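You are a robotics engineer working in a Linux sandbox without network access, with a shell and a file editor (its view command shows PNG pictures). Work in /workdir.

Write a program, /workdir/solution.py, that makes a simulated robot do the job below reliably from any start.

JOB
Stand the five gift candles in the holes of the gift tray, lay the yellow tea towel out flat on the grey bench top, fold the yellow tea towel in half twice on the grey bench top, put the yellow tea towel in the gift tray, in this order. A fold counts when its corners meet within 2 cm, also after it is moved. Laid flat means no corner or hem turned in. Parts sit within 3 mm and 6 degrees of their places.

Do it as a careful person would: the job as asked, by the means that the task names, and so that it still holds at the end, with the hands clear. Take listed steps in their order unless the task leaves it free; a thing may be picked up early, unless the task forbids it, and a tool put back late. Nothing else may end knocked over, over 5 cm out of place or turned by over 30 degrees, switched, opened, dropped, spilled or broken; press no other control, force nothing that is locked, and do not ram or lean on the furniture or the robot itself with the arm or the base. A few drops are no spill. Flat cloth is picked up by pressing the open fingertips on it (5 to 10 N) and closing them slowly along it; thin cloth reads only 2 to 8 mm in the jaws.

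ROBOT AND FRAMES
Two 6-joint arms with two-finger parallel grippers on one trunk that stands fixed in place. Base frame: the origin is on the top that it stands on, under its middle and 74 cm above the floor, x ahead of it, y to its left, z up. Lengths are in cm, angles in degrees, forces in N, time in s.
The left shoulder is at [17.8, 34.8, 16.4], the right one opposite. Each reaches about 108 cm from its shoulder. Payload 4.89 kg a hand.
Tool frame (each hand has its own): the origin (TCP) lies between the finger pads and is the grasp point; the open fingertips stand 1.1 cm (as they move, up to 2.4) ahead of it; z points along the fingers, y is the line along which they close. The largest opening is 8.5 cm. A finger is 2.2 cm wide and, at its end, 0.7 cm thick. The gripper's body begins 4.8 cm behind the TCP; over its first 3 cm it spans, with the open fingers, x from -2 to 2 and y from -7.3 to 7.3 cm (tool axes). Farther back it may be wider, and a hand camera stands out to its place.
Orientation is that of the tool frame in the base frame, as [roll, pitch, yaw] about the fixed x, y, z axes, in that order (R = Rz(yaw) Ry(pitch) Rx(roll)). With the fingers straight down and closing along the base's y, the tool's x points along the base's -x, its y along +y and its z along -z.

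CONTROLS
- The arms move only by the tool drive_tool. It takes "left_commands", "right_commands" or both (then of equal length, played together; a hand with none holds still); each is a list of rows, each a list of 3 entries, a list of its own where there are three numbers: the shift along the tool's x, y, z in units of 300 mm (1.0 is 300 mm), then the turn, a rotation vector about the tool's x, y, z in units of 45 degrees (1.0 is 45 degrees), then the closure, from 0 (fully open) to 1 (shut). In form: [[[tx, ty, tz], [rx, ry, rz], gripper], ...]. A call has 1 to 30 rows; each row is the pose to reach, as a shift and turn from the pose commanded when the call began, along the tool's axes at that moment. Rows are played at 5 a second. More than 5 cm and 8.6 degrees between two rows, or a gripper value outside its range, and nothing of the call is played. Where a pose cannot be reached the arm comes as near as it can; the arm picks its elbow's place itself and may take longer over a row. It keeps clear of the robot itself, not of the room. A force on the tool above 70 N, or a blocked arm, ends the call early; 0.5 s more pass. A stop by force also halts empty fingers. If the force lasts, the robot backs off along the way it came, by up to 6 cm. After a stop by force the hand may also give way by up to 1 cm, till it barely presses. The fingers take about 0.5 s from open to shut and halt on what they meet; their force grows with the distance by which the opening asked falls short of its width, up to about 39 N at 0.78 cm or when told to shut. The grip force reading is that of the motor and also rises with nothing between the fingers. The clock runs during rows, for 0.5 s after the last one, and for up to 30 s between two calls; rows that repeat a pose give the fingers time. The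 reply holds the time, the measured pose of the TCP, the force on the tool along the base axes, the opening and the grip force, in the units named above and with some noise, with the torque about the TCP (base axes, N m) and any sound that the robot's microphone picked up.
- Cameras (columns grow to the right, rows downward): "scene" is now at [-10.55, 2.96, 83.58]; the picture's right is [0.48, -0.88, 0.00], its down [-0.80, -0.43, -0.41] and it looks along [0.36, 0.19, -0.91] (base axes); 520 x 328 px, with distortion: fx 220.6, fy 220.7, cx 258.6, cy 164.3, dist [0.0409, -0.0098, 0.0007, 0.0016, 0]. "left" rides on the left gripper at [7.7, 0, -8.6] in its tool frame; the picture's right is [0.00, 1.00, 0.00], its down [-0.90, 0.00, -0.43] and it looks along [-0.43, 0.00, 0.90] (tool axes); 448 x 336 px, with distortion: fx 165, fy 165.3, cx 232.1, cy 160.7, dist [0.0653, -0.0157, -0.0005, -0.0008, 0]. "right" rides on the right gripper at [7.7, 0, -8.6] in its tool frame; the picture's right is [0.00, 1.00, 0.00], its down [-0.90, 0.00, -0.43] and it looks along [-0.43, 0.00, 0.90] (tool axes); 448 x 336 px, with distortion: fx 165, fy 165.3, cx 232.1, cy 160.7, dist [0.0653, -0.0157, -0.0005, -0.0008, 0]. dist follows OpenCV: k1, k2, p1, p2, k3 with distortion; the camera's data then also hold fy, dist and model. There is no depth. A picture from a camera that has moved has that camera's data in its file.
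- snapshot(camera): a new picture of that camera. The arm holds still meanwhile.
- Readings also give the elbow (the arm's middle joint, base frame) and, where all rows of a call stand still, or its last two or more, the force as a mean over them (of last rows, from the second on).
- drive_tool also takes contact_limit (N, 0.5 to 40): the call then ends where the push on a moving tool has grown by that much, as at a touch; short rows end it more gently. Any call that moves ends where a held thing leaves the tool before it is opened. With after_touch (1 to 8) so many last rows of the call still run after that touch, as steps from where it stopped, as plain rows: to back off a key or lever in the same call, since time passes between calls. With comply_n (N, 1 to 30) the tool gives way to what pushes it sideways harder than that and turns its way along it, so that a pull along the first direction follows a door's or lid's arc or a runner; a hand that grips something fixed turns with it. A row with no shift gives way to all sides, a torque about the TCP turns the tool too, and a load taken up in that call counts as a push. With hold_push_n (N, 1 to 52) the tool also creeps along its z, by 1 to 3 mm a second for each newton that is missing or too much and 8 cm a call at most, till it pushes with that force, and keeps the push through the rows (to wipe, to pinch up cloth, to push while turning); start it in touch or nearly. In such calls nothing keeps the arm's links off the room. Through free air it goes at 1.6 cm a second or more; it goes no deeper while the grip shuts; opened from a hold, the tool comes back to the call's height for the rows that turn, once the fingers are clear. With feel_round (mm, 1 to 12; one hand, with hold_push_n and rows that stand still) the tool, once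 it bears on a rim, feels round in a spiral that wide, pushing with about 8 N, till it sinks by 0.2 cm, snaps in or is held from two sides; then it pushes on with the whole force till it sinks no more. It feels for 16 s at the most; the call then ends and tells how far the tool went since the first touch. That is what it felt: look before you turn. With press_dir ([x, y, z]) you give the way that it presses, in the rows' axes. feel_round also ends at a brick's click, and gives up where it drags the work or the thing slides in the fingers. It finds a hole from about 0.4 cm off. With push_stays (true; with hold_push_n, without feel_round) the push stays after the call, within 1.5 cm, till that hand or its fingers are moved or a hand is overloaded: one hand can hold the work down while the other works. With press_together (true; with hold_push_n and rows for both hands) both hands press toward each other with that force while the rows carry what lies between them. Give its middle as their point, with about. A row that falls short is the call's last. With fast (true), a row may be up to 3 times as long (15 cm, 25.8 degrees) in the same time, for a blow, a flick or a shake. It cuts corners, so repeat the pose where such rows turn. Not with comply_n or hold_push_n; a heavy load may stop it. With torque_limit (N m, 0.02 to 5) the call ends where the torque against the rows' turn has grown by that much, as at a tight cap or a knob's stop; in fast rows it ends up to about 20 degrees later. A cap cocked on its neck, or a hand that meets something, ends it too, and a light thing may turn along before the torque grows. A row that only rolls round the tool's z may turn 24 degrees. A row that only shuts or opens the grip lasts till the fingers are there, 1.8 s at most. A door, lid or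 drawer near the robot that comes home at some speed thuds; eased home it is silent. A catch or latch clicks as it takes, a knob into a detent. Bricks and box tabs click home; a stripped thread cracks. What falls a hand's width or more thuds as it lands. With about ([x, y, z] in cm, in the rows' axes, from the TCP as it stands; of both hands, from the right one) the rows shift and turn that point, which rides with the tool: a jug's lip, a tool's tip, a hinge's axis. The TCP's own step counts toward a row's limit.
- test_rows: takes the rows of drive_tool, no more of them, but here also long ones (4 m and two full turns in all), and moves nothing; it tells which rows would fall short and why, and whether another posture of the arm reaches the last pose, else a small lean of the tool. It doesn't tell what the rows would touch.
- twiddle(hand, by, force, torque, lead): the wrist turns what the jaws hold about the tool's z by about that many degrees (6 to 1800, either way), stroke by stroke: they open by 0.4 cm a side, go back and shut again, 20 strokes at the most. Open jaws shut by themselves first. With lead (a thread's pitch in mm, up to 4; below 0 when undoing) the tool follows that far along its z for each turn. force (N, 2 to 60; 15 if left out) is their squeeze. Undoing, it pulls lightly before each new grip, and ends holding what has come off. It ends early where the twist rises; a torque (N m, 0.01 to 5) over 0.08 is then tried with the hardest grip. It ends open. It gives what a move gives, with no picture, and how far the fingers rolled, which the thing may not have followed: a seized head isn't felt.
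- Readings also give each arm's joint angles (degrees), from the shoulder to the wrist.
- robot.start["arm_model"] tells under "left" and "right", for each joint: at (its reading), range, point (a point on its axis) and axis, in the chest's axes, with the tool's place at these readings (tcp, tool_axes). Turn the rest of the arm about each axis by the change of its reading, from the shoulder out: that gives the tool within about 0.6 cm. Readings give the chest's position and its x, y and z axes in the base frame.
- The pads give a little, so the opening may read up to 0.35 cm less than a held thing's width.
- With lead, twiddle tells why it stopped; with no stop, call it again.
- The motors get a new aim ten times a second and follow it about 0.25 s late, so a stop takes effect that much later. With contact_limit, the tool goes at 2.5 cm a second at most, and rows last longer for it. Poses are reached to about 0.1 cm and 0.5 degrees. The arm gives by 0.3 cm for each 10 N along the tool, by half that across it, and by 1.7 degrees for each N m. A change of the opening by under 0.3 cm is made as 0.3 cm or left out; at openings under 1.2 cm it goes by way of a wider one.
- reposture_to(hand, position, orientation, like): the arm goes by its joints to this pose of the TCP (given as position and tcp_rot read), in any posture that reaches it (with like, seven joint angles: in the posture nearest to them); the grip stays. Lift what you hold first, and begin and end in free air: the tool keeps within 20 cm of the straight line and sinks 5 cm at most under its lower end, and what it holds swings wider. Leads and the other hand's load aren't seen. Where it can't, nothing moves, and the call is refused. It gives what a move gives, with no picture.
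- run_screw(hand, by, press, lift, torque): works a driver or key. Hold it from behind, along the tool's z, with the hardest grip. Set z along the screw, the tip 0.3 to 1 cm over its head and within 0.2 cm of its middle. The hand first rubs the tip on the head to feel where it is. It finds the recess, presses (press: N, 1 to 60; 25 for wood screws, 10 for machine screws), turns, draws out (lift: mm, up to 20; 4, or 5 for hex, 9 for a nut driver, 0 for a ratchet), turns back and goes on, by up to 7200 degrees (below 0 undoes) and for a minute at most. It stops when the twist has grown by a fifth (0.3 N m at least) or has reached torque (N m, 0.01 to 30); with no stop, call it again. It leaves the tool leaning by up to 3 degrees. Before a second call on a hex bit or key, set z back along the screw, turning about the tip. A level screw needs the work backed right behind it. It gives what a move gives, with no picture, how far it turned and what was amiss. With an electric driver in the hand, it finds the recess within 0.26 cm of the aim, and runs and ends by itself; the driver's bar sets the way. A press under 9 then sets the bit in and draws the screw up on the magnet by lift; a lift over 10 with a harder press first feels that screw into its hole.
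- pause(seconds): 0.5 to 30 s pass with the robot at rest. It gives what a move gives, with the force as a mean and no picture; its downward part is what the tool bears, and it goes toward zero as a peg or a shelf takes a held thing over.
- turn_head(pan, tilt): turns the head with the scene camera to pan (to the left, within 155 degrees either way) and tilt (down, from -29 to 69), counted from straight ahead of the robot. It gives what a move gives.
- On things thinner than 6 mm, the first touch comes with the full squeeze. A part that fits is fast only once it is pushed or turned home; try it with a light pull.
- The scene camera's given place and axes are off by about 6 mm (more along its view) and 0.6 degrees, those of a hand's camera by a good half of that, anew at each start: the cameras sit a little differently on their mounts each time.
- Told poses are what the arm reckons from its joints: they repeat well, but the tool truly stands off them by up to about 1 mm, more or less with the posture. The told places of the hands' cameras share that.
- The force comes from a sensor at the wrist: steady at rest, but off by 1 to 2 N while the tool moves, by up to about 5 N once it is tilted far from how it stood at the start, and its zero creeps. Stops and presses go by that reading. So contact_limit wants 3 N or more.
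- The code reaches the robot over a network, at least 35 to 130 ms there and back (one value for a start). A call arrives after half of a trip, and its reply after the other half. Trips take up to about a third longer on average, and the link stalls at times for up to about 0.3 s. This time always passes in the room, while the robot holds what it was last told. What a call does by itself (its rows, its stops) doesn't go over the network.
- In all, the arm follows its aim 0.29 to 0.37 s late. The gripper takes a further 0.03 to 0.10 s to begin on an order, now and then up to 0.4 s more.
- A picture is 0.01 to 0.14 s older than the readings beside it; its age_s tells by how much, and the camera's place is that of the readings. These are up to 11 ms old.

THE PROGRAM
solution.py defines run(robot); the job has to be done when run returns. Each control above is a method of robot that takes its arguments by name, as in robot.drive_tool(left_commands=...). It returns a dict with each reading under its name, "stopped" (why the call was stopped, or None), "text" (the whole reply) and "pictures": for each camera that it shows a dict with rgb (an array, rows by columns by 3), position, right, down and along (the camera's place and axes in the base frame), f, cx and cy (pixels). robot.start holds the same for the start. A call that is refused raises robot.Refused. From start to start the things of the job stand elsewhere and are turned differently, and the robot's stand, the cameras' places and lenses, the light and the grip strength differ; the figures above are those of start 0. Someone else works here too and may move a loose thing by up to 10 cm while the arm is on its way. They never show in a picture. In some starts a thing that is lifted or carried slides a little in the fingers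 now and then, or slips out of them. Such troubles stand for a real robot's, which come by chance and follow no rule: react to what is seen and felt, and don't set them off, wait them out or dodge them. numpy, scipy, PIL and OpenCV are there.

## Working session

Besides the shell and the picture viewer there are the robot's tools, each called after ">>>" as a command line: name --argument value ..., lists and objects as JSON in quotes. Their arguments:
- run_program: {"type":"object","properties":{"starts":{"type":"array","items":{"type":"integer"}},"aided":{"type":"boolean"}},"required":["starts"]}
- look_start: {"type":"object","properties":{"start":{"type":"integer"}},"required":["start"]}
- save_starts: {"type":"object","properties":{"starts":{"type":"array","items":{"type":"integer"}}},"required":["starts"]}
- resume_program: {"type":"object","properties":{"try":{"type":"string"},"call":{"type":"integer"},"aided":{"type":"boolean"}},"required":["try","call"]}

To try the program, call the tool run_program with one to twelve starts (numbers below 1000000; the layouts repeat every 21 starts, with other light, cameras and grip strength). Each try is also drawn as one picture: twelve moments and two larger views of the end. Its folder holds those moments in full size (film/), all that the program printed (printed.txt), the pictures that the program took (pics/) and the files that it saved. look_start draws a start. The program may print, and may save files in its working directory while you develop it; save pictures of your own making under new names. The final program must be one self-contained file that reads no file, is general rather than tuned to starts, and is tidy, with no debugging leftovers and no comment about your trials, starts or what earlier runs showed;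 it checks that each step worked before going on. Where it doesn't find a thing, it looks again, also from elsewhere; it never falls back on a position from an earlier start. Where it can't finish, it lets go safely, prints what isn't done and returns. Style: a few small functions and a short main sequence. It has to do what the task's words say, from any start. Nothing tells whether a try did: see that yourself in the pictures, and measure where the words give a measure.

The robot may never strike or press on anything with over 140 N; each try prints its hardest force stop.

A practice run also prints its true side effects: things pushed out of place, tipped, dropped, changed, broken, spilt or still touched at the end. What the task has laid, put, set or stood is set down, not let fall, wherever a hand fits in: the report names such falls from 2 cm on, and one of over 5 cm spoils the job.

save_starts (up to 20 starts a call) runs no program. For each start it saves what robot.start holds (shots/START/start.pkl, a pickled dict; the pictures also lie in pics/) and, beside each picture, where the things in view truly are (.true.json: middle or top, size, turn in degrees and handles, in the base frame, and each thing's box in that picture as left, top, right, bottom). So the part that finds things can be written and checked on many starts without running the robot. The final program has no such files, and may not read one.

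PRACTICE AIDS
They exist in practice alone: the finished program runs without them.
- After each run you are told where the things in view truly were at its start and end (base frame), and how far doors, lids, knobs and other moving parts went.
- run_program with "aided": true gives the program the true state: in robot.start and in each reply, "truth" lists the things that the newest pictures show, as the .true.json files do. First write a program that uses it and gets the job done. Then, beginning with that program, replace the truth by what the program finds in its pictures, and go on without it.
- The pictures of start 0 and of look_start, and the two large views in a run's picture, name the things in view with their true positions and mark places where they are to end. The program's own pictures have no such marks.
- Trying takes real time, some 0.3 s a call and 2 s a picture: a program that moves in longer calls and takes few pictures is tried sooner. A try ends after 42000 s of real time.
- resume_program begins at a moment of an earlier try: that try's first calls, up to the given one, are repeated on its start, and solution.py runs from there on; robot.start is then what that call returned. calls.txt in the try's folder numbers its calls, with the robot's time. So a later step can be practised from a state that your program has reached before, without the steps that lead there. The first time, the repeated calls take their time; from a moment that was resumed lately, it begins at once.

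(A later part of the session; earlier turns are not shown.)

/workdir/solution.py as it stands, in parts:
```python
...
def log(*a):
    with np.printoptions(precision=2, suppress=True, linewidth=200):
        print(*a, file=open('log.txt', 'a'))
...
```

```bash
cd /workdir && sed -n 1,300p src/e_towel.py
```

```text
# ---------------------------------------------------------------- seeing the towel

TOWEL_LENGTH, TOWEL_WIDTH = 49.3, 34.3
LANE = -15.7        # y of the middle of the strip of bench between the tray and the right arm
NEAR_LIMIT = 5.2    # x of the towel's near hem when it just clears the robot
OVERHANG = 2.5      # how far an edge stands out over the bench's front to be taken by its faces
HELD = 1.5          # how deep such an edge then lies in the jaws
HEAP_AREA = 800     # a towel that covers less than this has no sides to go by


def local_mean(values, where, reach):
    total, weight = (cv2.GaussianBlur(np.float32(layer), (0, 0), reach * TopView.SCALE) for layer in (values * where, where))
    return (total + 1e-4 * total.sum() / (weight.sum() + 1e-9)) / (weight + 1e-4)


def cloth_in(view, allowed):
    """The largest patch of yellow and of the white stripes beside it."""
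    red, green, blue = np.moveaxis(view.balanced(), -1, 0)
    glaring = (view.rgb[..., :2].min(-1) > 240) & (blue < 0.8 * green)
    yellow = glaring | (blue < 0.72 * green - 0.01) & (green > 0.55 * red) & (green < 1.1 * red)
    yellow = ndimage.binary_opening(allowed & yellow, disc(1))
    away = ndimage.distance_transform_edt(~yellow) / view.SCALE
    ground = allowed & (away > 2.7) & (green > 0.35) & (abs(red - blue) < 0.3 * green)
    beside = allowed & (away < np.where(view.xy[..., 0] < BENCH_FRONT, 2.7, 0.5))
    bright = red > 0.55 * local_mean(red, ground, 1.5) + 0.45 * local_mean(red, yellow, 1.5)
    cloth = cv2.morphologyEx(np.uint8(yellow | beside & bright), cv2.MORPH_CLOSE, disc(view.SCALE))
    labels, count = ndimage.label(cloth)
    sizes = ndimage.sum(yellow, labels, range(1, count + 1))
    if count == 0 or sizes.max() < 5 * view.SCALE ** 2:
        raise Failed("the towel is not in view")
    return ndimage.binary_fill_holes(labels == 1 + sizes.argmax())


class Towel:
    """The towel's outline in one picture, or the part of it that lies around a place."""

    def __init__(self, picture, tray, around=None):
        self.view = view = TopView(picture, 0.2)
        allowed = ~view.covered_by(tray.box(half=TRAY_HALF + 0.9))
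        allowed &= (view.xy[..., 0] < BENCH_FRONT + 12) & (view.xy[..., 1] > LANE - 27)
        if around is not None:
            allowed &= norm(view.xy - around, axis=-1) < 9
        self.mask = cloth_in(view, allowed)
        self.area, self.middle = self.mask.sum() / view.SCALE ** 2, view.xy[self.mask].mean(0)
        cells = cv2.findContours(np.uint8(self.mask), cv2.RETR_EXTERNAL, cv2.CHAIN_APPROX_NONE)[0][0][:, 0]
        self.outline = view.xy[cells[:, 1], cells[:, 0]]
        self.yellowness = np.log(view.balanced()) @ [0, 1, -1]
        slope = np.tensordot([1, 1j], np.gradient(self.yellowness), 1)
        self.grain = -slope ** 2 * (ndimage.distance_transform_edt(self.mask) > view.SCALE)
        stripes = np.angle(self.grain.sum(), deg=True) / 2
        self.lengthwise, self.skew = abs(stripes) < 45, wrap(stripes, 90)
        self.nearly_flat = self.lengthwise and self.area > 0.75 * TOWEL_LENGTH * TOWEL_WIDTH
        self.far, self.near = (np.array([self.corner(self.skew + a), self.corner(self.skew - a)]) for a in (45, 135))

    def tip(self, toward):
        """The point of the outline that lies farthest toward a bearing."""
        return self.outline[np.argmax(self.outline @ heading(toward))]

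    def corner(self, toward):
        """The square corner that points toward a bearing."""
        near = self.outline[norm(self.outline - self.tip(toward), axis=1) < 3.5]
        return sum(np.quantile(near @ heading(a), 0.85) * heading(a) for a in (toward - 45, toward + 45))

    def misfit(self, length, width):
        """How far the outline is from a whole rectangle of this length along x and this width."""
        sides = [*(norm(self.far - self.near, axis=1) - length),
                 *(norm(np.diff([self.far, self.near], axis=1), axis=2)[:, 0] - width)]
        blunt = [norm(self.outline - corner, axis=1).min() for corner in (*self.far, *self.near)]
        log("misfit", np.array(sides), np.array(blunt), round((self.area - length * width) / (length + width), 2))  # dbg
        return np.abs([*sides, *blunt, (self.area - length * width) / (length + width)]).max()

    def covers(self, xy):
        return sample(self.mask, self.view.cells(xy)[None, None]).item() > 0.5

    def edge_from(self, tip, sense):
        """Points of the outline 1 cm apart, going round from a tip; sense 1 is clockwise."""
        points = np.roll(self.outline[::-sense], -norm(self.outline[::-sense] - tip, axis=1).argmin(), axis=0)[::3]
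        way = np.r_[0, np.cumsum(norm(np.diff(points, axis=0), axis=1))]
        return np.transpose([np.interp(range(40), way, values) for values in points.T])

    def stripes_at(self, xy):
        """The bearing of the stripes around a place, and how nearly parallel they are there."""
        grain = self.grain[norm(self.view.xy - xy, axis=-1) < 8]
        return np.angle(grain.sum(), deg=True) / 2, abs(grain.sum()) / (abs(grain).sum() + 1e-9)

    def hems_from(self, tip):
        """The two edges that leave a tip, each with its worth as a hem to hang the towel from.

        At one of the towel's own corners they run straight along and across the stripes, with a white stripe
        just inside the first. Hung from a whole short hem the towel falls open; hung from a long one, a short one does.
        """
        stripes, parallel = self.stripes_at(tip)
        edges = np.array([self.edge_from(tip, sense) for sense in (1, -1)])
        legs = bearing((edges[:, [5, 10]] - edges[:, [1, 4]]).T) + (0, 90)
        errors = np.r_[wrap(legs - legs[0, 0] + wrap(legs[0, 0] - stripes, 90)).ravel(), 80 * (1 - parallel)]
        first_along = abs(wrap(legs[0, 0] - stripes, 180)) < 45
        long, short = edges if first_along else edges[::-1]
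        bands = long[2:9] + np.multiply.outer([[1.4], [3.4]], unit(short[6] - short[1]))
        white, yellow = sample(self.yellowness, self.view.cells(bands)).mean(1)
        likely = (1 if white < 0.6 * yellow else 0.5) / (1 + np.mean(errors ** 2) / 50)
        return [(2 * likely, up_to_bend(long)[:25]), (likely * (3 if len(up_to_bend(short)) > 28 else 1), up_to_bend(short))]

    def hems(self):
        """Edges to hang the towel from, with their worth. A side that is turned in opens when it hangs from the other."""
        if self.nearly_flat:
            return [(1, self.edge_from(corner, sense)[:25]) for corner, sense in zip(self.far, (-1, 1))]
        tips = np.unique([self.tip(toward) for toward in range(0, 360, 15)], axis=0)
        return [hem for tip in tips for hem in self.hems_from(tip)]


def up_to_bend(edge):
    bends = abs(wrap(bearing((edge[8:] - edge[5:-3]).T) - bearing((edge[5:-3] - edge[:-8]).T)))
    return edge[:6 + np.argmax(np.r_[bends[:29], 90] > 50)]


def survey_towel(rig, tray):
    """The towel as seen from above; a tray that has strayed is first put back."""
    for _ in range(2):
        park(rig, "left")
        picture = look_at(rig, "right", (32, LANE), 54)
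        seen = find_tray(picture)
        if seen.is_at(tray):
            break
        slide_tray(rig, tray)
    towel = Towel(picture, seen)
    show_towel(rig, towel, "survey", *towel.far, *towel.near)  # dbg
    return towel


# ---------------------------------------------------------------- sliding the towel

def skimming(pose, opening, gap):
    """The pose raised or lowered so that its lowest fingertip is `gap` above the bench."""
    return at_height(pose, gap + abs(tool_axes(pose)[2]) @ [1.1, opening / 2 + 0.7, finger_reach(opening)])


def press_on(rig, poses):
    """Sets the fingertips down on what lies under them."""
    rig.move({hand: skimming(pose, rig.opening[hand], 1.6) for hand, pose in poses.items()}, step=2)
    for _ in range(4):
        before = {hand: rig.pose(hand) for hand in poses}
        rig.move(before, least=8, hold_push_n=7)
        if all(pose[2] - rig.pose(hand)[2] < 0.2 for hand, pose in before.items()):
            return


def slide(rig, places, pivot, *steps):
    """Moves the cloth under the fingertips; a step is (where the pivot goes, how far the cloth is turned by then)."""
    stops = np.array([[*pivot, 0]] + [[*xy, turn] for xy, turn in steps])
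    stops = np.concatenate([np.linspace(a, b, 2 + int(abs(b - a)[2] / 15)) for a, b in zip(stops, stops[1:])])
    paths = {}
    for hand, place in places.items():
        arm = place - pivot
        paths[hand] = np.array([pose_at(xy + norm(arm) * heading(bearing(arm) + turn), 2, turn - stops[-1, 2] / 2)
                                for *xy, turn in stops])
        paths[hand][:, 3] = max(rig.stance(hand, pose, [0])[3] for pose in paths[hand])
    rig.move({hand: rig.stance(hand, at_height(path[0], 11)) for hand, path in paths.items()}, 5.5)
    press_on(rig, {hand: path[0] for hand, path in paths.items()})
    rig.move({hand: path[1:] + rig.pose(hand) - path[0] for hand, path in paths.items()}, step=0.6, hold_push_n=8)
    rig.move({hand: [shifted(rig.pose(hand), UP), rig.stance(hand, shifted(rig.pose(hand), 6 * UP))] for hand in paths}, 6.5, least=4)


def clear_tray(rig, tray):
    """Slides the towel away if it lies against the tray or over it."""
    for _ in range(3):
        towel = survey_towel(rig, tray)
        nearest = towel.outline[tray.distance(towel.outline).argmin()]
        if tray.distance(nearest) > 1.6:
            return
        cloth = towel.view.xy[ndimage.binary_erosion(towel.mask, disc(8)) & (tray.distance(towel.view.xy) > 6)]
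        place = min(cloth, key=lambda xy: norm(xy - nearest), default=towel.middle)
        slide(rig, {"right": place}, place, (place + 9 * unit((42, LANE - 15) - place), 0))


def pull_in(rig, tray):
    """Slides the towel toward the robot until it no longer hangs over the bench's front."""
    for _ in range(3):
        towel = survey_towel(rig, tray)
        hem, room = towel.near.mean(0), towel.tip(180)[0] - NEAR_LIMIT
        if towel.tip(0)[0] < BENCH_FRONT + 0.3 or room < 0.6:
            return towel
        if towel.area > HEAP_AREA and towel.lengthwise and towel.covers(hem + (7, 0)):
            place, shift = hem + (7, 0), (-room, LANE - TOWEL_WIDTH / 2 - towel.near[1, 1])
        else:
            place, shift = towel.middle, (-min(room, 7), LANE - towel.middle[1])
        slide(rig, {"right": place}, place, (place + shift, 0))
    return survey_towel(rig, tray)


def push_out(rig, tray):
    """Slides the towel until its far edge stands out over the bench's front; gives the far corners.

    The way is measured while the edge lies on the bench: once it stands out it may droop, and seem to fall short.
    """
    for _ in range(3):
        left, right = pull_in(rig, tray).far
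        goal = (BENCH_FRONT + OVERHANG, np.clip(left[1], -2, 1.5))
        places = {"left": np.minimum(left - (8, 3), (BENCH_FRONT, -1.5)), "right": right - (8, -3)}
        slide(rig, places, left, (goal, 90 - bearing(left - right)))
        far = survey_towel(rig, tray).far
        if abs(far[:, 0] - goal[0] + 0.4).max() < 1.3 and abs(far[0, 1] + 1.5) < 4.5:
            return far
    raise Failed("the towel does not slide to the bench's edge")


def turn_folded(rig, towel):
    """Gives the once folded towel a quarter turn."""
    slide(rig, {"left": towel.middle + (-8, 11), "right": towel.middle + (8, -11)}, towel.middle,
          ((38, -19), -20), ((38, -19), -50), ((BENCH_FRONT - TOWEL_WIDTH / 2 - 1.5, -13), -90 - towel.skew))


# ---------------------------------------------------------------- holding the towel

def hem_pose(rig, hand, xy, z, pitch, ahead=0.0, opening=0.0):
    """The pose with the wrist tipped toward `ahead` by about `pitch`, and the lower fingertip at xy and z."""
    for more in (0, 8, -8, 16, -16, 24, -24, 32, -32, 40):
        pose = pose_at(xy, z, ahead - 90 * SIDE[hand], (pitch + more) * heading(ahead))
        _, across, along = tool_axes(pose).T
        pose = shifted(pose, -SIDE[hand] * opening / 2 * across - finger_reach(opening) * along)
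        if rig.margin(hand, pose) > 0.3:
            return pose
    raise Failed(f"the {hand} hand can't hold the towel at {np.round(xy)}")


def fingertips(rig):
    return np.array([rig.pose(hand)[:3] + finger_reach(0) * tool_axes(rig.pose(hand))[:, 2] for hand in HANDS])


def span_of(rig):
    return norm(np.subtract(*fingertips(rig)))


def carry(rig, paths, step, **options):
    rig.move(paths, step=step, **options)
    if not all(map(rig.holds, paths)):
        raise Failed("the towel is not in the fingers")
    if step < 1.6 and len(paths) > 1: rig.picture("right"); log_towel(rig, "carry"); log_depth(rig)  # dbg


def carry_edge(rig, origin, steps, ahead=0.0, span=None, step=1.5, **options):
    """Moves both hands side by side, facing `ahead`; a step is (way ahead from the origin, height, pitch)."""
    aside = (span or span_of(rig)) / 2 * heading(ahead + 90)
    carry(rig, {hand: [hem_pose(rig, hand, origin + way * heading(ahead) + SIDE[hand] * aside, z, pitch, ahead)
                       for way, z, pitch in steps] for hand in HANDS}, step, **options)


def slip_out(rig, ahead, *shifts):
    """Lifts the upper fingers and draws the lower ones away; a shift is (way ahead, way up)."""
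    tips = dict(zip(HANDS, fingertips(rig)))
    pitch = {hand: rig.pose(hand)[3:5] @ heading(ahead) for hand in HANDS}
    for way, up in ((0, 0), *shifts):
        rig.move({hand: hem_pose(rig, hand, tip[:2] + way * heading(ahead), tip[2] + up, pitch[hand], ahead, 3)
                  for hand, tip in tips.items()}, 3, step=1.2, least=4)
        rig.picture("right"); log_towel(rig, "slip_out")  # dbg


def grip_corners(rig, ys):
    """Lifts the overhang at these two y with the lower fingers and closes on it. Lets go unless both hands hold it flat."""
    def poses(*places, opening=7):
        return {hand: [hem_pose(rig, hand, (BENCH_FRONT + out, y), z, 58, 0, opening) for out, z in places]
                for hand, y in zip(HANDS, ys)}

    way_in = (2, 9), (5.5, 2), (5.5, -3.3)
    rig.move(poses(*way_in), 7, settle=2)
    rig.move(poses((1.5, -3.3), (1.1, -2), (1.4, -0.4), (1.3, 0.5)), step=0.6)
    rig.picture("right"); log_towel(rig, "low")  # dbg
    rig.move(poses((1.1, 0.7), (0.7, 1.5), opening=1.4), 1.4, least=7)
    rig.move(poses((0.6, 1.5), opening=0), 0, least=4, settle=1)
    rig.picture("right"); log_towel(rig, "shut")  # dbg
    log("widths", [rig.width(hand) for hand in HANDS])  # dbg
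    if all(rig.holds(hand) and rig.width(hand) < 0.95 for hand in HANDS):
        return True
    rig.move(poses((0.9, 1.6), (5.5, 2), (2, 9)), 7, step=1.2, least=6)
    return False


def take_far_edge(rig, tray, inset=2.6):
    """Takes the far corners by their faces."""
    for _ in range(3):
        if grip_corners(rig, push_out(rig, tray)[:, 1] + (-inset, inset)):
            return
    raise Failed("the fingers don't get hold of the towel's corners")


# ---------------------------------------------------------------- spreading the towel

def pinches(rig, hand, tray, towel, edge, yaw):
    """The poses and strokes along an edge that leave room for one finger on the cloth and one beside it."""
    found = []
    for place, onward in zip(edge[1:11], edge[6:]):
        outward = bearing(onward - place) + 90
        outward += 180 * towel.covers((place + onward) / 2 + 1.5 * heading(outward))
        inner, outer = place - 3.6 * heading(outward), place + heading(outward)
        if towel.covers(inner) and inner[0] < BENCH_FRONT - 1 and min(map(tray.distance, (inner, outer))) > 1.5:
            turned = yaw + wrap(outward + 90 - yaw, 180)
            for lean in (0, 15, -15, 30, -30, 42, -42):
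                pose = pose_at((inner + outer) / 2, 2.5, turned, lean * heading(turned))
                if min(rig.margin(hand, pose), rig.margin(hand, at_height(pose, 11))) > 0.3:
```

```bash
cd /workdir && sed -n 300,520p src/e_towel.py; cat src/f_main.py; cat src/dbg.py; cat ev.py
```

```text
                if min(rig.margin(hand, pose), rig.margin(hand, at_height(pose, 11))) > 0.3:
                    found.append((pose, inner - outer))
                    break
    return found


def making_way(rig, left, right):
    """The left hand's pose, tipped outward if the right hand works between it and the robot."""
    if left[0] - right[0] < left[1] - right[1]:
        return left
    return max((pose_at(left, left[2], left[5], 30 * heading(way)) for way in (0, 30, 60, 90)),
               key=lambda pose: min(rig.margin("left", pose), 1))


def choose_hem(rig, tray, towel):
    """The pinches on the most promising edge, for both hands if they have room, and the hand at its corner."""
    rim = towel.edge_from(towel.tip(-20), -1)[:32]
    for worth, edge in sorted(towel.hems() + [(0.3, rim)], key=lambda hem: -hem[0] * RANDOM.uniform(0.8, 1.2)):
        for at_corner in sorted(HANDS, key=lambda hand: SIDE[hand] * (edge[-1] - edge[0])[1]):
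            ends = dict(zip(HANDS, (edge, edge[::-1])[::SIDE[at_corner]]))
            turn = wrap(bearing(ends["left"][0] - ends["right"][0]) - 90)
            plan = {hand: pinches(rig, hand, tray, towel, ends[hand], turn - SIDE[hand] * 90) for hand in HANDS}
            if not all(plan.values()) or abs(turn) > 120:
                continue
            left, right = (plan[hand][0][0] for hand in HANDS)
            if rig.apart(making_way(rig, left, right), right) > 16:
                log("hem", round(worth, 2), len(edge), at_corner, round(turn)); HEM[:] = worth, edge  # dbg
                return plan, at_corner
    return {"right": pinches(rig, "right", tray, towel, rim, 90)}, "right"


def pinch_edge(rig, hand, places):
    """Holds the cloth down with one finger and scoops its edge up with the other."""
    for pose, stroke in places[:5:2]:
        rig.move({hand: at_height(pose, 11)}, norm(stroke))
        press_on(rig, {hand: pose})
        rig.move({hand: shifted(rig.pose(hand), stroke / 2)}, 0, least=14, settle=2, hold_push_n=7)
        log("pinch", hand, rig.pose(hand), "->", rig.width(hand))  # dbg
        rig.move({hand: shifted(rig.pose(hand), 0.6 * UP)})
        if rig.holds(hand):
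            return
    raise Failed(f"the {hand} hand can't get hold of the towel's edge")


def stretch(rig):
    """Lifts the towel clear of the bench and draws it taut between the hands; gives their distance."""
    carry_edge(rig, (40, LANE), [(0, 51, 0)], span=span_of(rig) - 1, step=2.5)
    carry_edge(rig, (40, LANE), [(0, 51, 0)], span=58, step=0.5, contact_limit=3.5)
    log("span", round(span_of(rig), 1))  # dbg
    return span_of(rig) - 1


def drag_on(rig, span, side=0):
    """Lowers the towel in front of the bench and draws it on over the edge, which strokes it open."""
    steps = (62, 51, 0), (62, 20, 0), (48, 14, 0), (32, 8, 0), (25, 7, 0), (21, 1.5, 0)
    span = span if span < TOWEL_WIDTH else 24
    carry_edge(rig, (0, LANE + side * max(30 - span, 0) / 3), steps, span=span, step=2.5)
    slip_out(rig, 0, (-2.5, 0), (1, 2), (1, 8))


def set_down(rig):
    """Lays whatever cloth the hands still hold on the bench and lets go of it."""
    holding = list(filter(rig.holds, HANDS))
    places = {hand: (LANE + 9 * SIDE[hand] * (len(holding) - 1)) for hand in holding}
    try:
        for hand in set(HANDS) - set(holding):
            rig.grip([hand], FULL_OPENING)
            park(rig, hand)
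        if holding:
            rig.move({hand: [rig.stance(hand, pose_at((x, y), z, -90 * SIDE[hand])) for x, z in ((48, 45), (27, 3.5))]
                      for hand, y in places.items()}, step=2.5)
            rig.grip(holding, 6)
            park(rig, *holding)
    except Failed:
        let_go(rig, *HANDS)


def smooth_corners(rig, towel):
    """Strokes outward over the far corners, which opens one that is turned up."""
    paths = {hand: [skimming(pose_at(corner - back * heading(45 * SIDE[hand]), 0, -45 * SIDE[hand]), 0, gap)
                    for back, gap in ((7, 8), (7, 0.9), (3, 0.55), (0.5, 0.45), (0.5, 0.1), (0.5, 8))]
             for hand, corner in zip(HANDS, towel.far)}
    rig.move({hand: path[0] for hand, path in paths.items()}, 0)
    rig.move(paths, step=0.8)


def spread_once(rig, tray, towel):
    """Hangs the towel from its best edge and lays it down again."""
    lacking = TOWEL_WIDTH - norm(np.subtract(*towel.far))
    log("spread", round(towel.area), "lengthwise" if towel.lengthwise else "crosswise", round(lacking, 1))  # dbg
    if towel.nearly_flat and -1.5 < lacking < RANDOM.uniform(1, 3):
        take_far_edge(rig, tray, inset=1.8 + max(lacking, 0))
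        carry_edge(rig, (BENCH_FRONT, fingertips(rig)[:, 1].mean()), [(1.5, 6, 40), (7, 38, 0)], step=2.5)
        return drag_on(rig, span_of(rig))
    plan, at_corner = choose_hem(rig, tray, towel)
    show_towel(rig, towel, "pinch", *[places[0][0][:2] for places in plan.values() if places])  # dbg
    park(rig, "right")
    if "left" not in plan:
        pinch_edge(rig, "right", plan["right"])
        return set_down(rig)
    pinch_edge(rig, "left", plan["left"])
    rig.move({"left": making_way(rig, rig.pose("left"), plan["right"][0][0])})
    pinch_edge(rig, "right", plan["right"])
    drag_on(rig, stretch(rig), SIDE[at_corner])


def spread_towel(rig, tray):
    for within in np.linspace(0.7, 1.6, 20).clip(1):
        try:
            towel = pull_in(rig, tray)
            if towel.lengthwise and towel.area > 1500 and tray.distance(towel.far[0]) > 1.5:
                smooth_corners(rig, towel)
                towel = survey_towel(rig, tray)
            if towel.misfit(TOWEL_LENGTH, TOWEL_WIDTH) < within:
                return
            spread_once(rig, tray, towel)
        except Failed as trouble:
            print("Spreading the towel anew:", trouble)
            log("TROUBLE", trouble)  # dbg
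            set_down(rig)
    raise Failed("the towel does not lie flat")


# ---------------------------------------------------------------- folding the towel

def lower_hem(rig, tray, near):
    """The middle of the hem that lies under the held one, and the bearing square to it."""
    left, right = (Towel(rig.picture(hand), tray, near + (0, SIDE[hand] * span_of(rig) / 2)).corner(45 * SIDE[hand])
                   for hand in HANDS)
    log("under", left, right)  # dbg
    return (left + right) / 2, bearing(left - right) - 90


def fold(rig, tray, length, width, within):
    """Takes up the far edge, draws the other on over the bench's front, and lays the first back on it."""
    take_far_edge(rig, tray)
    free = length - HELD
    hem = np.array([BENCH_FRONT, fingertips(rig)[:, 1].mean()])
    carry_edge(rig, hem, [(1.5, 6, 40), (4.5, free - 12, 0), (5.5, free + 1, 0), (5.5, free - 6, 0)], step=2)
    for way in np.arange(0, 9, 2.5) + 2 * np.sqrt(free):
        carry_edge(rig, (BENCH_FRONT, hem[1]), [(-way, free - 4, 0)], step=1.2)
        hem, ahead = lower_hem(rig, tray, np.array([BENCH_FRONT - 5, hem[1]]))
        if hem[0] < BENCH_FRONT - 2:
            break
    low = free - length / 2 - 3
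    # On this slope the upper half hangs straight down, so it doesn't pull the crease away from the middle.
    slope = [(1.8 - HELD - z, z, pitch) for z, pitch in ((low, 10), (10, 15), (4, 45))]
    carry_edge(rig, hem, [(-length / 2 - 2, low + 1, 10), *slope[:2]], ahead, step=1.2)
    hem, ahead = lower_hem(rig, tray, hem)
    carry_edge(rig, hem, [slope[2], (0.3 - HELD, 1.4, 50)], ahead, step=0.8)
    slip_out(rig, ahead, (4, 0), (4, 7))
    towel = survey_towel(rig, tray)
    log_fold(rig)  # dbg
    if towel.misfit(length / 2, width) > within:
        raise Failed("the towel's corners don't meet")
    return towel


def put_in_tray(rig, tray):
    """Carries the folded towel by its open edge and lays it on the tray's floor, clear of the candles."""
    take_far_edge(rig, tray)
    length = TOWEL_WIDTH / 2 - HELD
    ahead = wrap(tray.yaw + 45, 180) - 45
    landing = tray.points([*FLOOR_MIDDLE, 0])[:2] - 10 * heading(ahead)
    carry_edge(rig, fingertips(rig).mean(0)[:2], [(0, 6, 40), (-8, length + 8, 30)], step=2)
    carry_edge(rig, (42, 3), [(0, length + 8, 30)], ahead / 2)
    touch_down = (2, length + 8), (1, length + 2.5), (0, length + 2), (0.7, length + 0.3)
    lay_taut = (6.7, length - 3.7), (length - 2.7, 6.5), (length + 0.3, 2.4)
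    carry_edge(rig, landing, [(way, z, 30) for way, z in touch_down + lay_taut], ahead)
    slip_out(rig, ahead, (2, 1.3), (2.5, 9))


def cloth_on_tray(rig):
    """The tray, and the points of the towel's yellow stripes on it, counted from the middle of its floor."""
    park(rig, *HANDS)
    tray, picture = locate_tray(rig)
    view = TopView(picture, 1.2)
    yellow = ndimage.binary_opening(redness(view.rgb) < -0.4, disc(1)) & (tray.distance(view.xy) < 1)
    dump("tray_survey", view.rgb[360:40:-1, 640:290:-1]); log_fold(rig)  # dbg
    return tray, tray.local(view.xy[yellow]) - FLOOR_MIDDLE


def check_packed(rig, within):
    cloth = cloth_on_tray(rig)[1]
    if not len(cloth) or (abs(cloth) > FLOOR_HALF + 0.8).any():
        raise Failed("the towel is not on the tray's floor")
    excess = np.sort(cv2.minAreaRect(np.float32(cloth))[1]) - (TOWEL_WIDTH / 2, TOWEL_LENGTH / 2)
    log("excess", excess, cloth.min(0), cloth.max(0))  # dbg
    if excess.max() > within or excess.min() < -2.5:
        raise Failed("the towel has lost its fold")


def lift_out(rig):
    """Pinches the towel up if it lies in the tray, and lays it on the bench."""
    tray, cloth = cloth_on_tray(rig)
    inner = cloth[(abs(cloth) < FLOOR_HALF - 7).all(1)]
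    if len(inner) > 10 * TopView.SCALE ** 2:
        pose = rig.stance("left", pose_at(tray.points([*(FLOOR_MIDDLE + inner.mean(0)), 0]), 3, wrap(tray.yaw + 45, 180) - 45))
        pinch_edge(rig, "left", [(pose, 6 * heading(pose[5] + 90))] * 5)
        rig.move({"left": rig.stance("left", at_height(pose, 52))}, step=2.5)
        set_down(rig)


def pack_towel(rig, tray):
    for attempt, within in enumerate((1, 1.1, 1.3, 1.6)):
        try:
            if attempt:
                lift_out(rig)
            spread_towel(rig, tray)
            log("STAGE flat", rig.robot.n)  # dbg
            turn_folded(rig, fold(rig, tray, TOWEL_LENGTH, TOWEL_WIDTH, within + 0.6))
            fold(rig, tray, TOWEL_WIDTH, TOWEL_LENGTH / 2, within)
            put_in_tray(rig, tray)
            return check_packed(rig, within + 0.1)
        except Failed as trouble:
            print("Starting over with the towel:", trouble)
            log("TROUBLE", trouble)  # dbg
            set_down(rig)
    raise Failed("the folded towel is not in the tray")


# ---------------------------------------------------------------- the job

def run(robot):
    rig = Rig(robot)
    rig = make_rig(robot)  # dbg
    to_do = ["stand the candles in the tray", "spread and fold the towel and lay it in the tray"]
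    try:
        clear_tray(rig, calibrate(rig))
        log("mount", {h: m.round(3).tolist() for h, m in rig.mount.items()})  # dbg
        home = stand_candles(rig)
        to_do = [to_do[1], "put the tray back"]
        log("STAGE candles", rig.robot.n)  # dbg
        try:
            pack_towel(rig, slide_tray(rig, out_of_lane(home)))
            to_do.pop(0)
        finally:
            slide_tray(rig, home)
            to_do.pop()
        if not survey_holes(rig)[1].all():
            print("Not done: a candle seems no longer to stand in its hole.")
    except (Failed, robot.Refused) as trouble:
        let_go(rig, *HANDS)
        print(f"Not done: {'; '.join(to_do) or 'the last check'}. Reason: {trouble}")
        log("FAILED", trouble)  # dbg
import pickle, time
T0 = time.time()
def log(*a):
    with np.printoptions(precision=2, suppress=True, linewidth=200):
        print(*a, file=open('log.txt', 'a'))
def check_path(rig, paths, points):
    for k, hand in enumerate(paths):
        m = [rig.margin(hand, p) for p in points[1::2, k]]
        if min(m) < 0: log('   !! margin', hand, round(min(m), 1), points[1::2, k][int(np.argmin(m))])
def log_move(rig, paths):
    s = rig.state
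    for h in paths:
        log(f"   . {rig.robot.n} t={s['time']} {h}", rig.pose(h), 'F', s[h + '_wrist_force'], 'w', s[h + '_width'], s[h + '_grip_force'])
    for line in s['text'].split('\n'):
        if not line.startswith(('time', 'left_', 'right_', 'chest', 'head', 'left joints', 'right joints', 'stops so', 'hardest', 'the hardest')) and 'hardest' not in line:
            log('   !' if 'as much as was asked' in line else '   !!', line[:50] if 'as much as was asked' in line else line)
def truth(rig, name):
    return [t for t in (getattr(rig, 'truth', None) or []) if t['name'] == name and 'centre' in t]
def log_towel(rig, tag):
    t = truth(rig, 'yellow tea towel')
    log('#', tag, 'call', rig.robot.n, 't', rig.state['time'], 'real', round(time.time() - T0), *([t[0]['own_corners'], t[0]['lies_open'], t[0]['top_z']] if t else []))
NDUMP = [0]
def dump(name, rgb):
    cv2.imwrite(f'd{NDUMP[0]:03d}_{name}.png', np.ascontiguousarray(np.clip(rgb, 0, 255).astype(np.uint8)[:, :, ::-1])); NDUMP[0] += 1
def show_towel(rig, towel, tag, *marks):
    log_towel(rig, tag)
    v = towel.view; im = v.rgb.copy()
    cv2.polylines(im, [np.round(v.cells(towel.outline)).astype(np.int32)], True, (0, 0, 255), 1)
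    for p in marks:
        cv2.drawMarker(im, tuple(np.round(v.cells(np.array(p))).astype(int).tolist()), (255, 0, 0), 0, 7)
    for t in truth(rig, 'yellow tea towel'):
        for c in t['own_corners']:
            cv2.circle(im, tuple(np.round(v.cells(np.array(c))).astype(int).tolist()), 3, (0, 255, 0), 1)
    log('  area', round(towel.area), *marks)
    dump(tag, im[360:40:-1, 440:90:-1])
class Counted:
    def __init__(self, robot): self.r, self.n, self.start, self.Refused = robot, 0, robot.start, robot.Refused
    def __getattr__(self, name):
        def call(**k):
            self.n += 1
            return getattr(self.r, name)(**k)
        return call
def make_rig(robot):
    robot = Counted(robot)
    if 'arm_model' not in robot.start:
        robot.start = dict(robot.start, arm_model={'left': {'point': [[6, 42, 0]]}, 'right': {'point': [[6, -42, 0]]}})
    rig = Rig(robot); rig.truth = robot.start.get('truth')
    for h in HANDS:
        if rig.width(h) < 1.2: rig.opening[h] = 0
    return rig
def log_candle(rig, tag, *cs):
    T = truth(rig, 'gift candle'); out = []
    for c in cs:
        if T:
            t = min(T, key=lambda t: norm(t['centre'] - c.middle)); out += [(c.middle - t['centre']) @ tool_axes(rig.pose('left')), f"{c.tilt:.0f}:{t['tilt']} s{c.score:.2f}"]
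        else: out += [c.middle, f"{c.tilt:.0f} s{c.score:.2f}"]
    if out: log(' ', tag, rig.robot.n, *out)
def keep(rig, pictures, **k):
    ps = [{a: b for a, b in p.items() if a != 'layers'} for p in (pictures if isinstance(pictures, list) else [pictures])]
    pickle.dump(dict(pictures=ps, truth=rig.truth, pose=rig.pose('left'), n=rig.robot.n, **k), open('keep.pkl', 'ab'))
FITS, WICK, GOAL, HEM = [], [], [], []
OFFSETS = []
def test_offset():
    o = OFFSETS.pop(0) if OFFSETS else (0, 0)
    if any(o): log('  OFFSET', o)
    return o
def log_fold(rig):
    for t in truth(rig, 'yellow tea towel'):
        c = np.array(t['own_corners']); d = np.sort([norm(a - b) for a, b in itertools.combinations(c, 2)])
        log('STAGE fold', rig.robot.n, d[d < 12].round(1), t['top_z'], t['centre'])
def log_depth(rig):
    for t in truth(rig, 'yellow tea towel'):
        c = np.array(t['own_corners'])
        log('depth', *[((c - tip) @ tool_axes(rig.pose(h))[:, 2])[norm(c - tip, axis=1) < 6].round(1) * -1 for h, tip in zip(HANDS, fingertips(rig))])
import sys,glob,re,pickle,numpy as np
for pat in sys.argv[1:]:
  for r in sorted(glob.glob('runs/'+pat)):
    L=open(r+'/log.txt').read().split('\n'); out=[]; last=''
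    for l in L:
        if l.startswith('# survey call'): last=l
        if l.startswith('STAGE flat'):
            k=re.search(r'(\[\[.*\]\]) (\S+) (\S+)',last)
            if k:
                c=np.array(eval(k[1])); s=np.sort(np.linalg.norm((c-np.roll(c,1,0))[:,:2],axis=1))
                out.append(f"flat@{l.split()[2]} {s.round(1)} z{c[:,2].max()} open {k[2]} top {k[3]}")
            else: out.append(l)
        if l.startswith('STAGE fold'):
            k=re.match(r'STAGE fold (\d+) \[(.*?)\] (\S+)',l); out.append(f"f@{k[1]} {max(map(float,k[2].split() or [99]))}/{k[3]}")
        if l.startswith('excess'): out.append(l.split(']')[0]+']')
        if l.startswith(('TROUBLE','FAILED')): out.append(l[:30])
    t=None
    try:
        f=open(r+'/keep.pkl','rb')
        while 1: t=pickle.load(f)
    except Exception: pass
    tilts=[x['tilt'] for x in (t and t['truth'] or []) if x['name']=='gift candle']
    print(r[5:],'rounds',sum(l.startswith('spread') for l in L),'tilts',tilts,'\n   ',' | '.join(out))
```

```bash
cd /workdir && cat > final.sh <<'EOF'
#!/bin/bash
cd /workdir/src; cat a_core.py b_vision.py c_tray.py d_candle.py d_handle.py d_room.py e_towel.py f_main.py | grep -v '# dbg$' > ../solution.py
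cd ..; python3 -m py_compile solution.py && python3 names.py; wc -l solution.py; grep -nE 'dbg|truth|log_|log\(|dump|open\(|pickle' solution.py | grep -v 'np.log('
EOF
chmod +x final.sh && ./final.sh && rm -rf bak/src_059 && cp -r src bak/src_059 && cp solution.py bak/sol_059.py; awk 'length>130' solution.py | wc -l; cat names.py | head -40
```

```text
undefined set()
unused set()
1321 solution.py
3
import ast,builtins,sys,symtable
src=open('solution.py').read(); top=symtable.symtable(src,'s','exec')
defined={s.get_name() for s in top.get_symbols() if s.is_assigned() or s.is_imported() or s.is_namespace()}
used=set()
def walk(t):
    for s in t.get_symbols():
        if s.is_referenced() and (s.is_global() or t is top): used.add(s.get_name())
    for c in t.get_children(): walk(c)
walk(top)
print('undefined',used-defined-set(dir(builtins))); print('unused',defined-used-{'run'})
```

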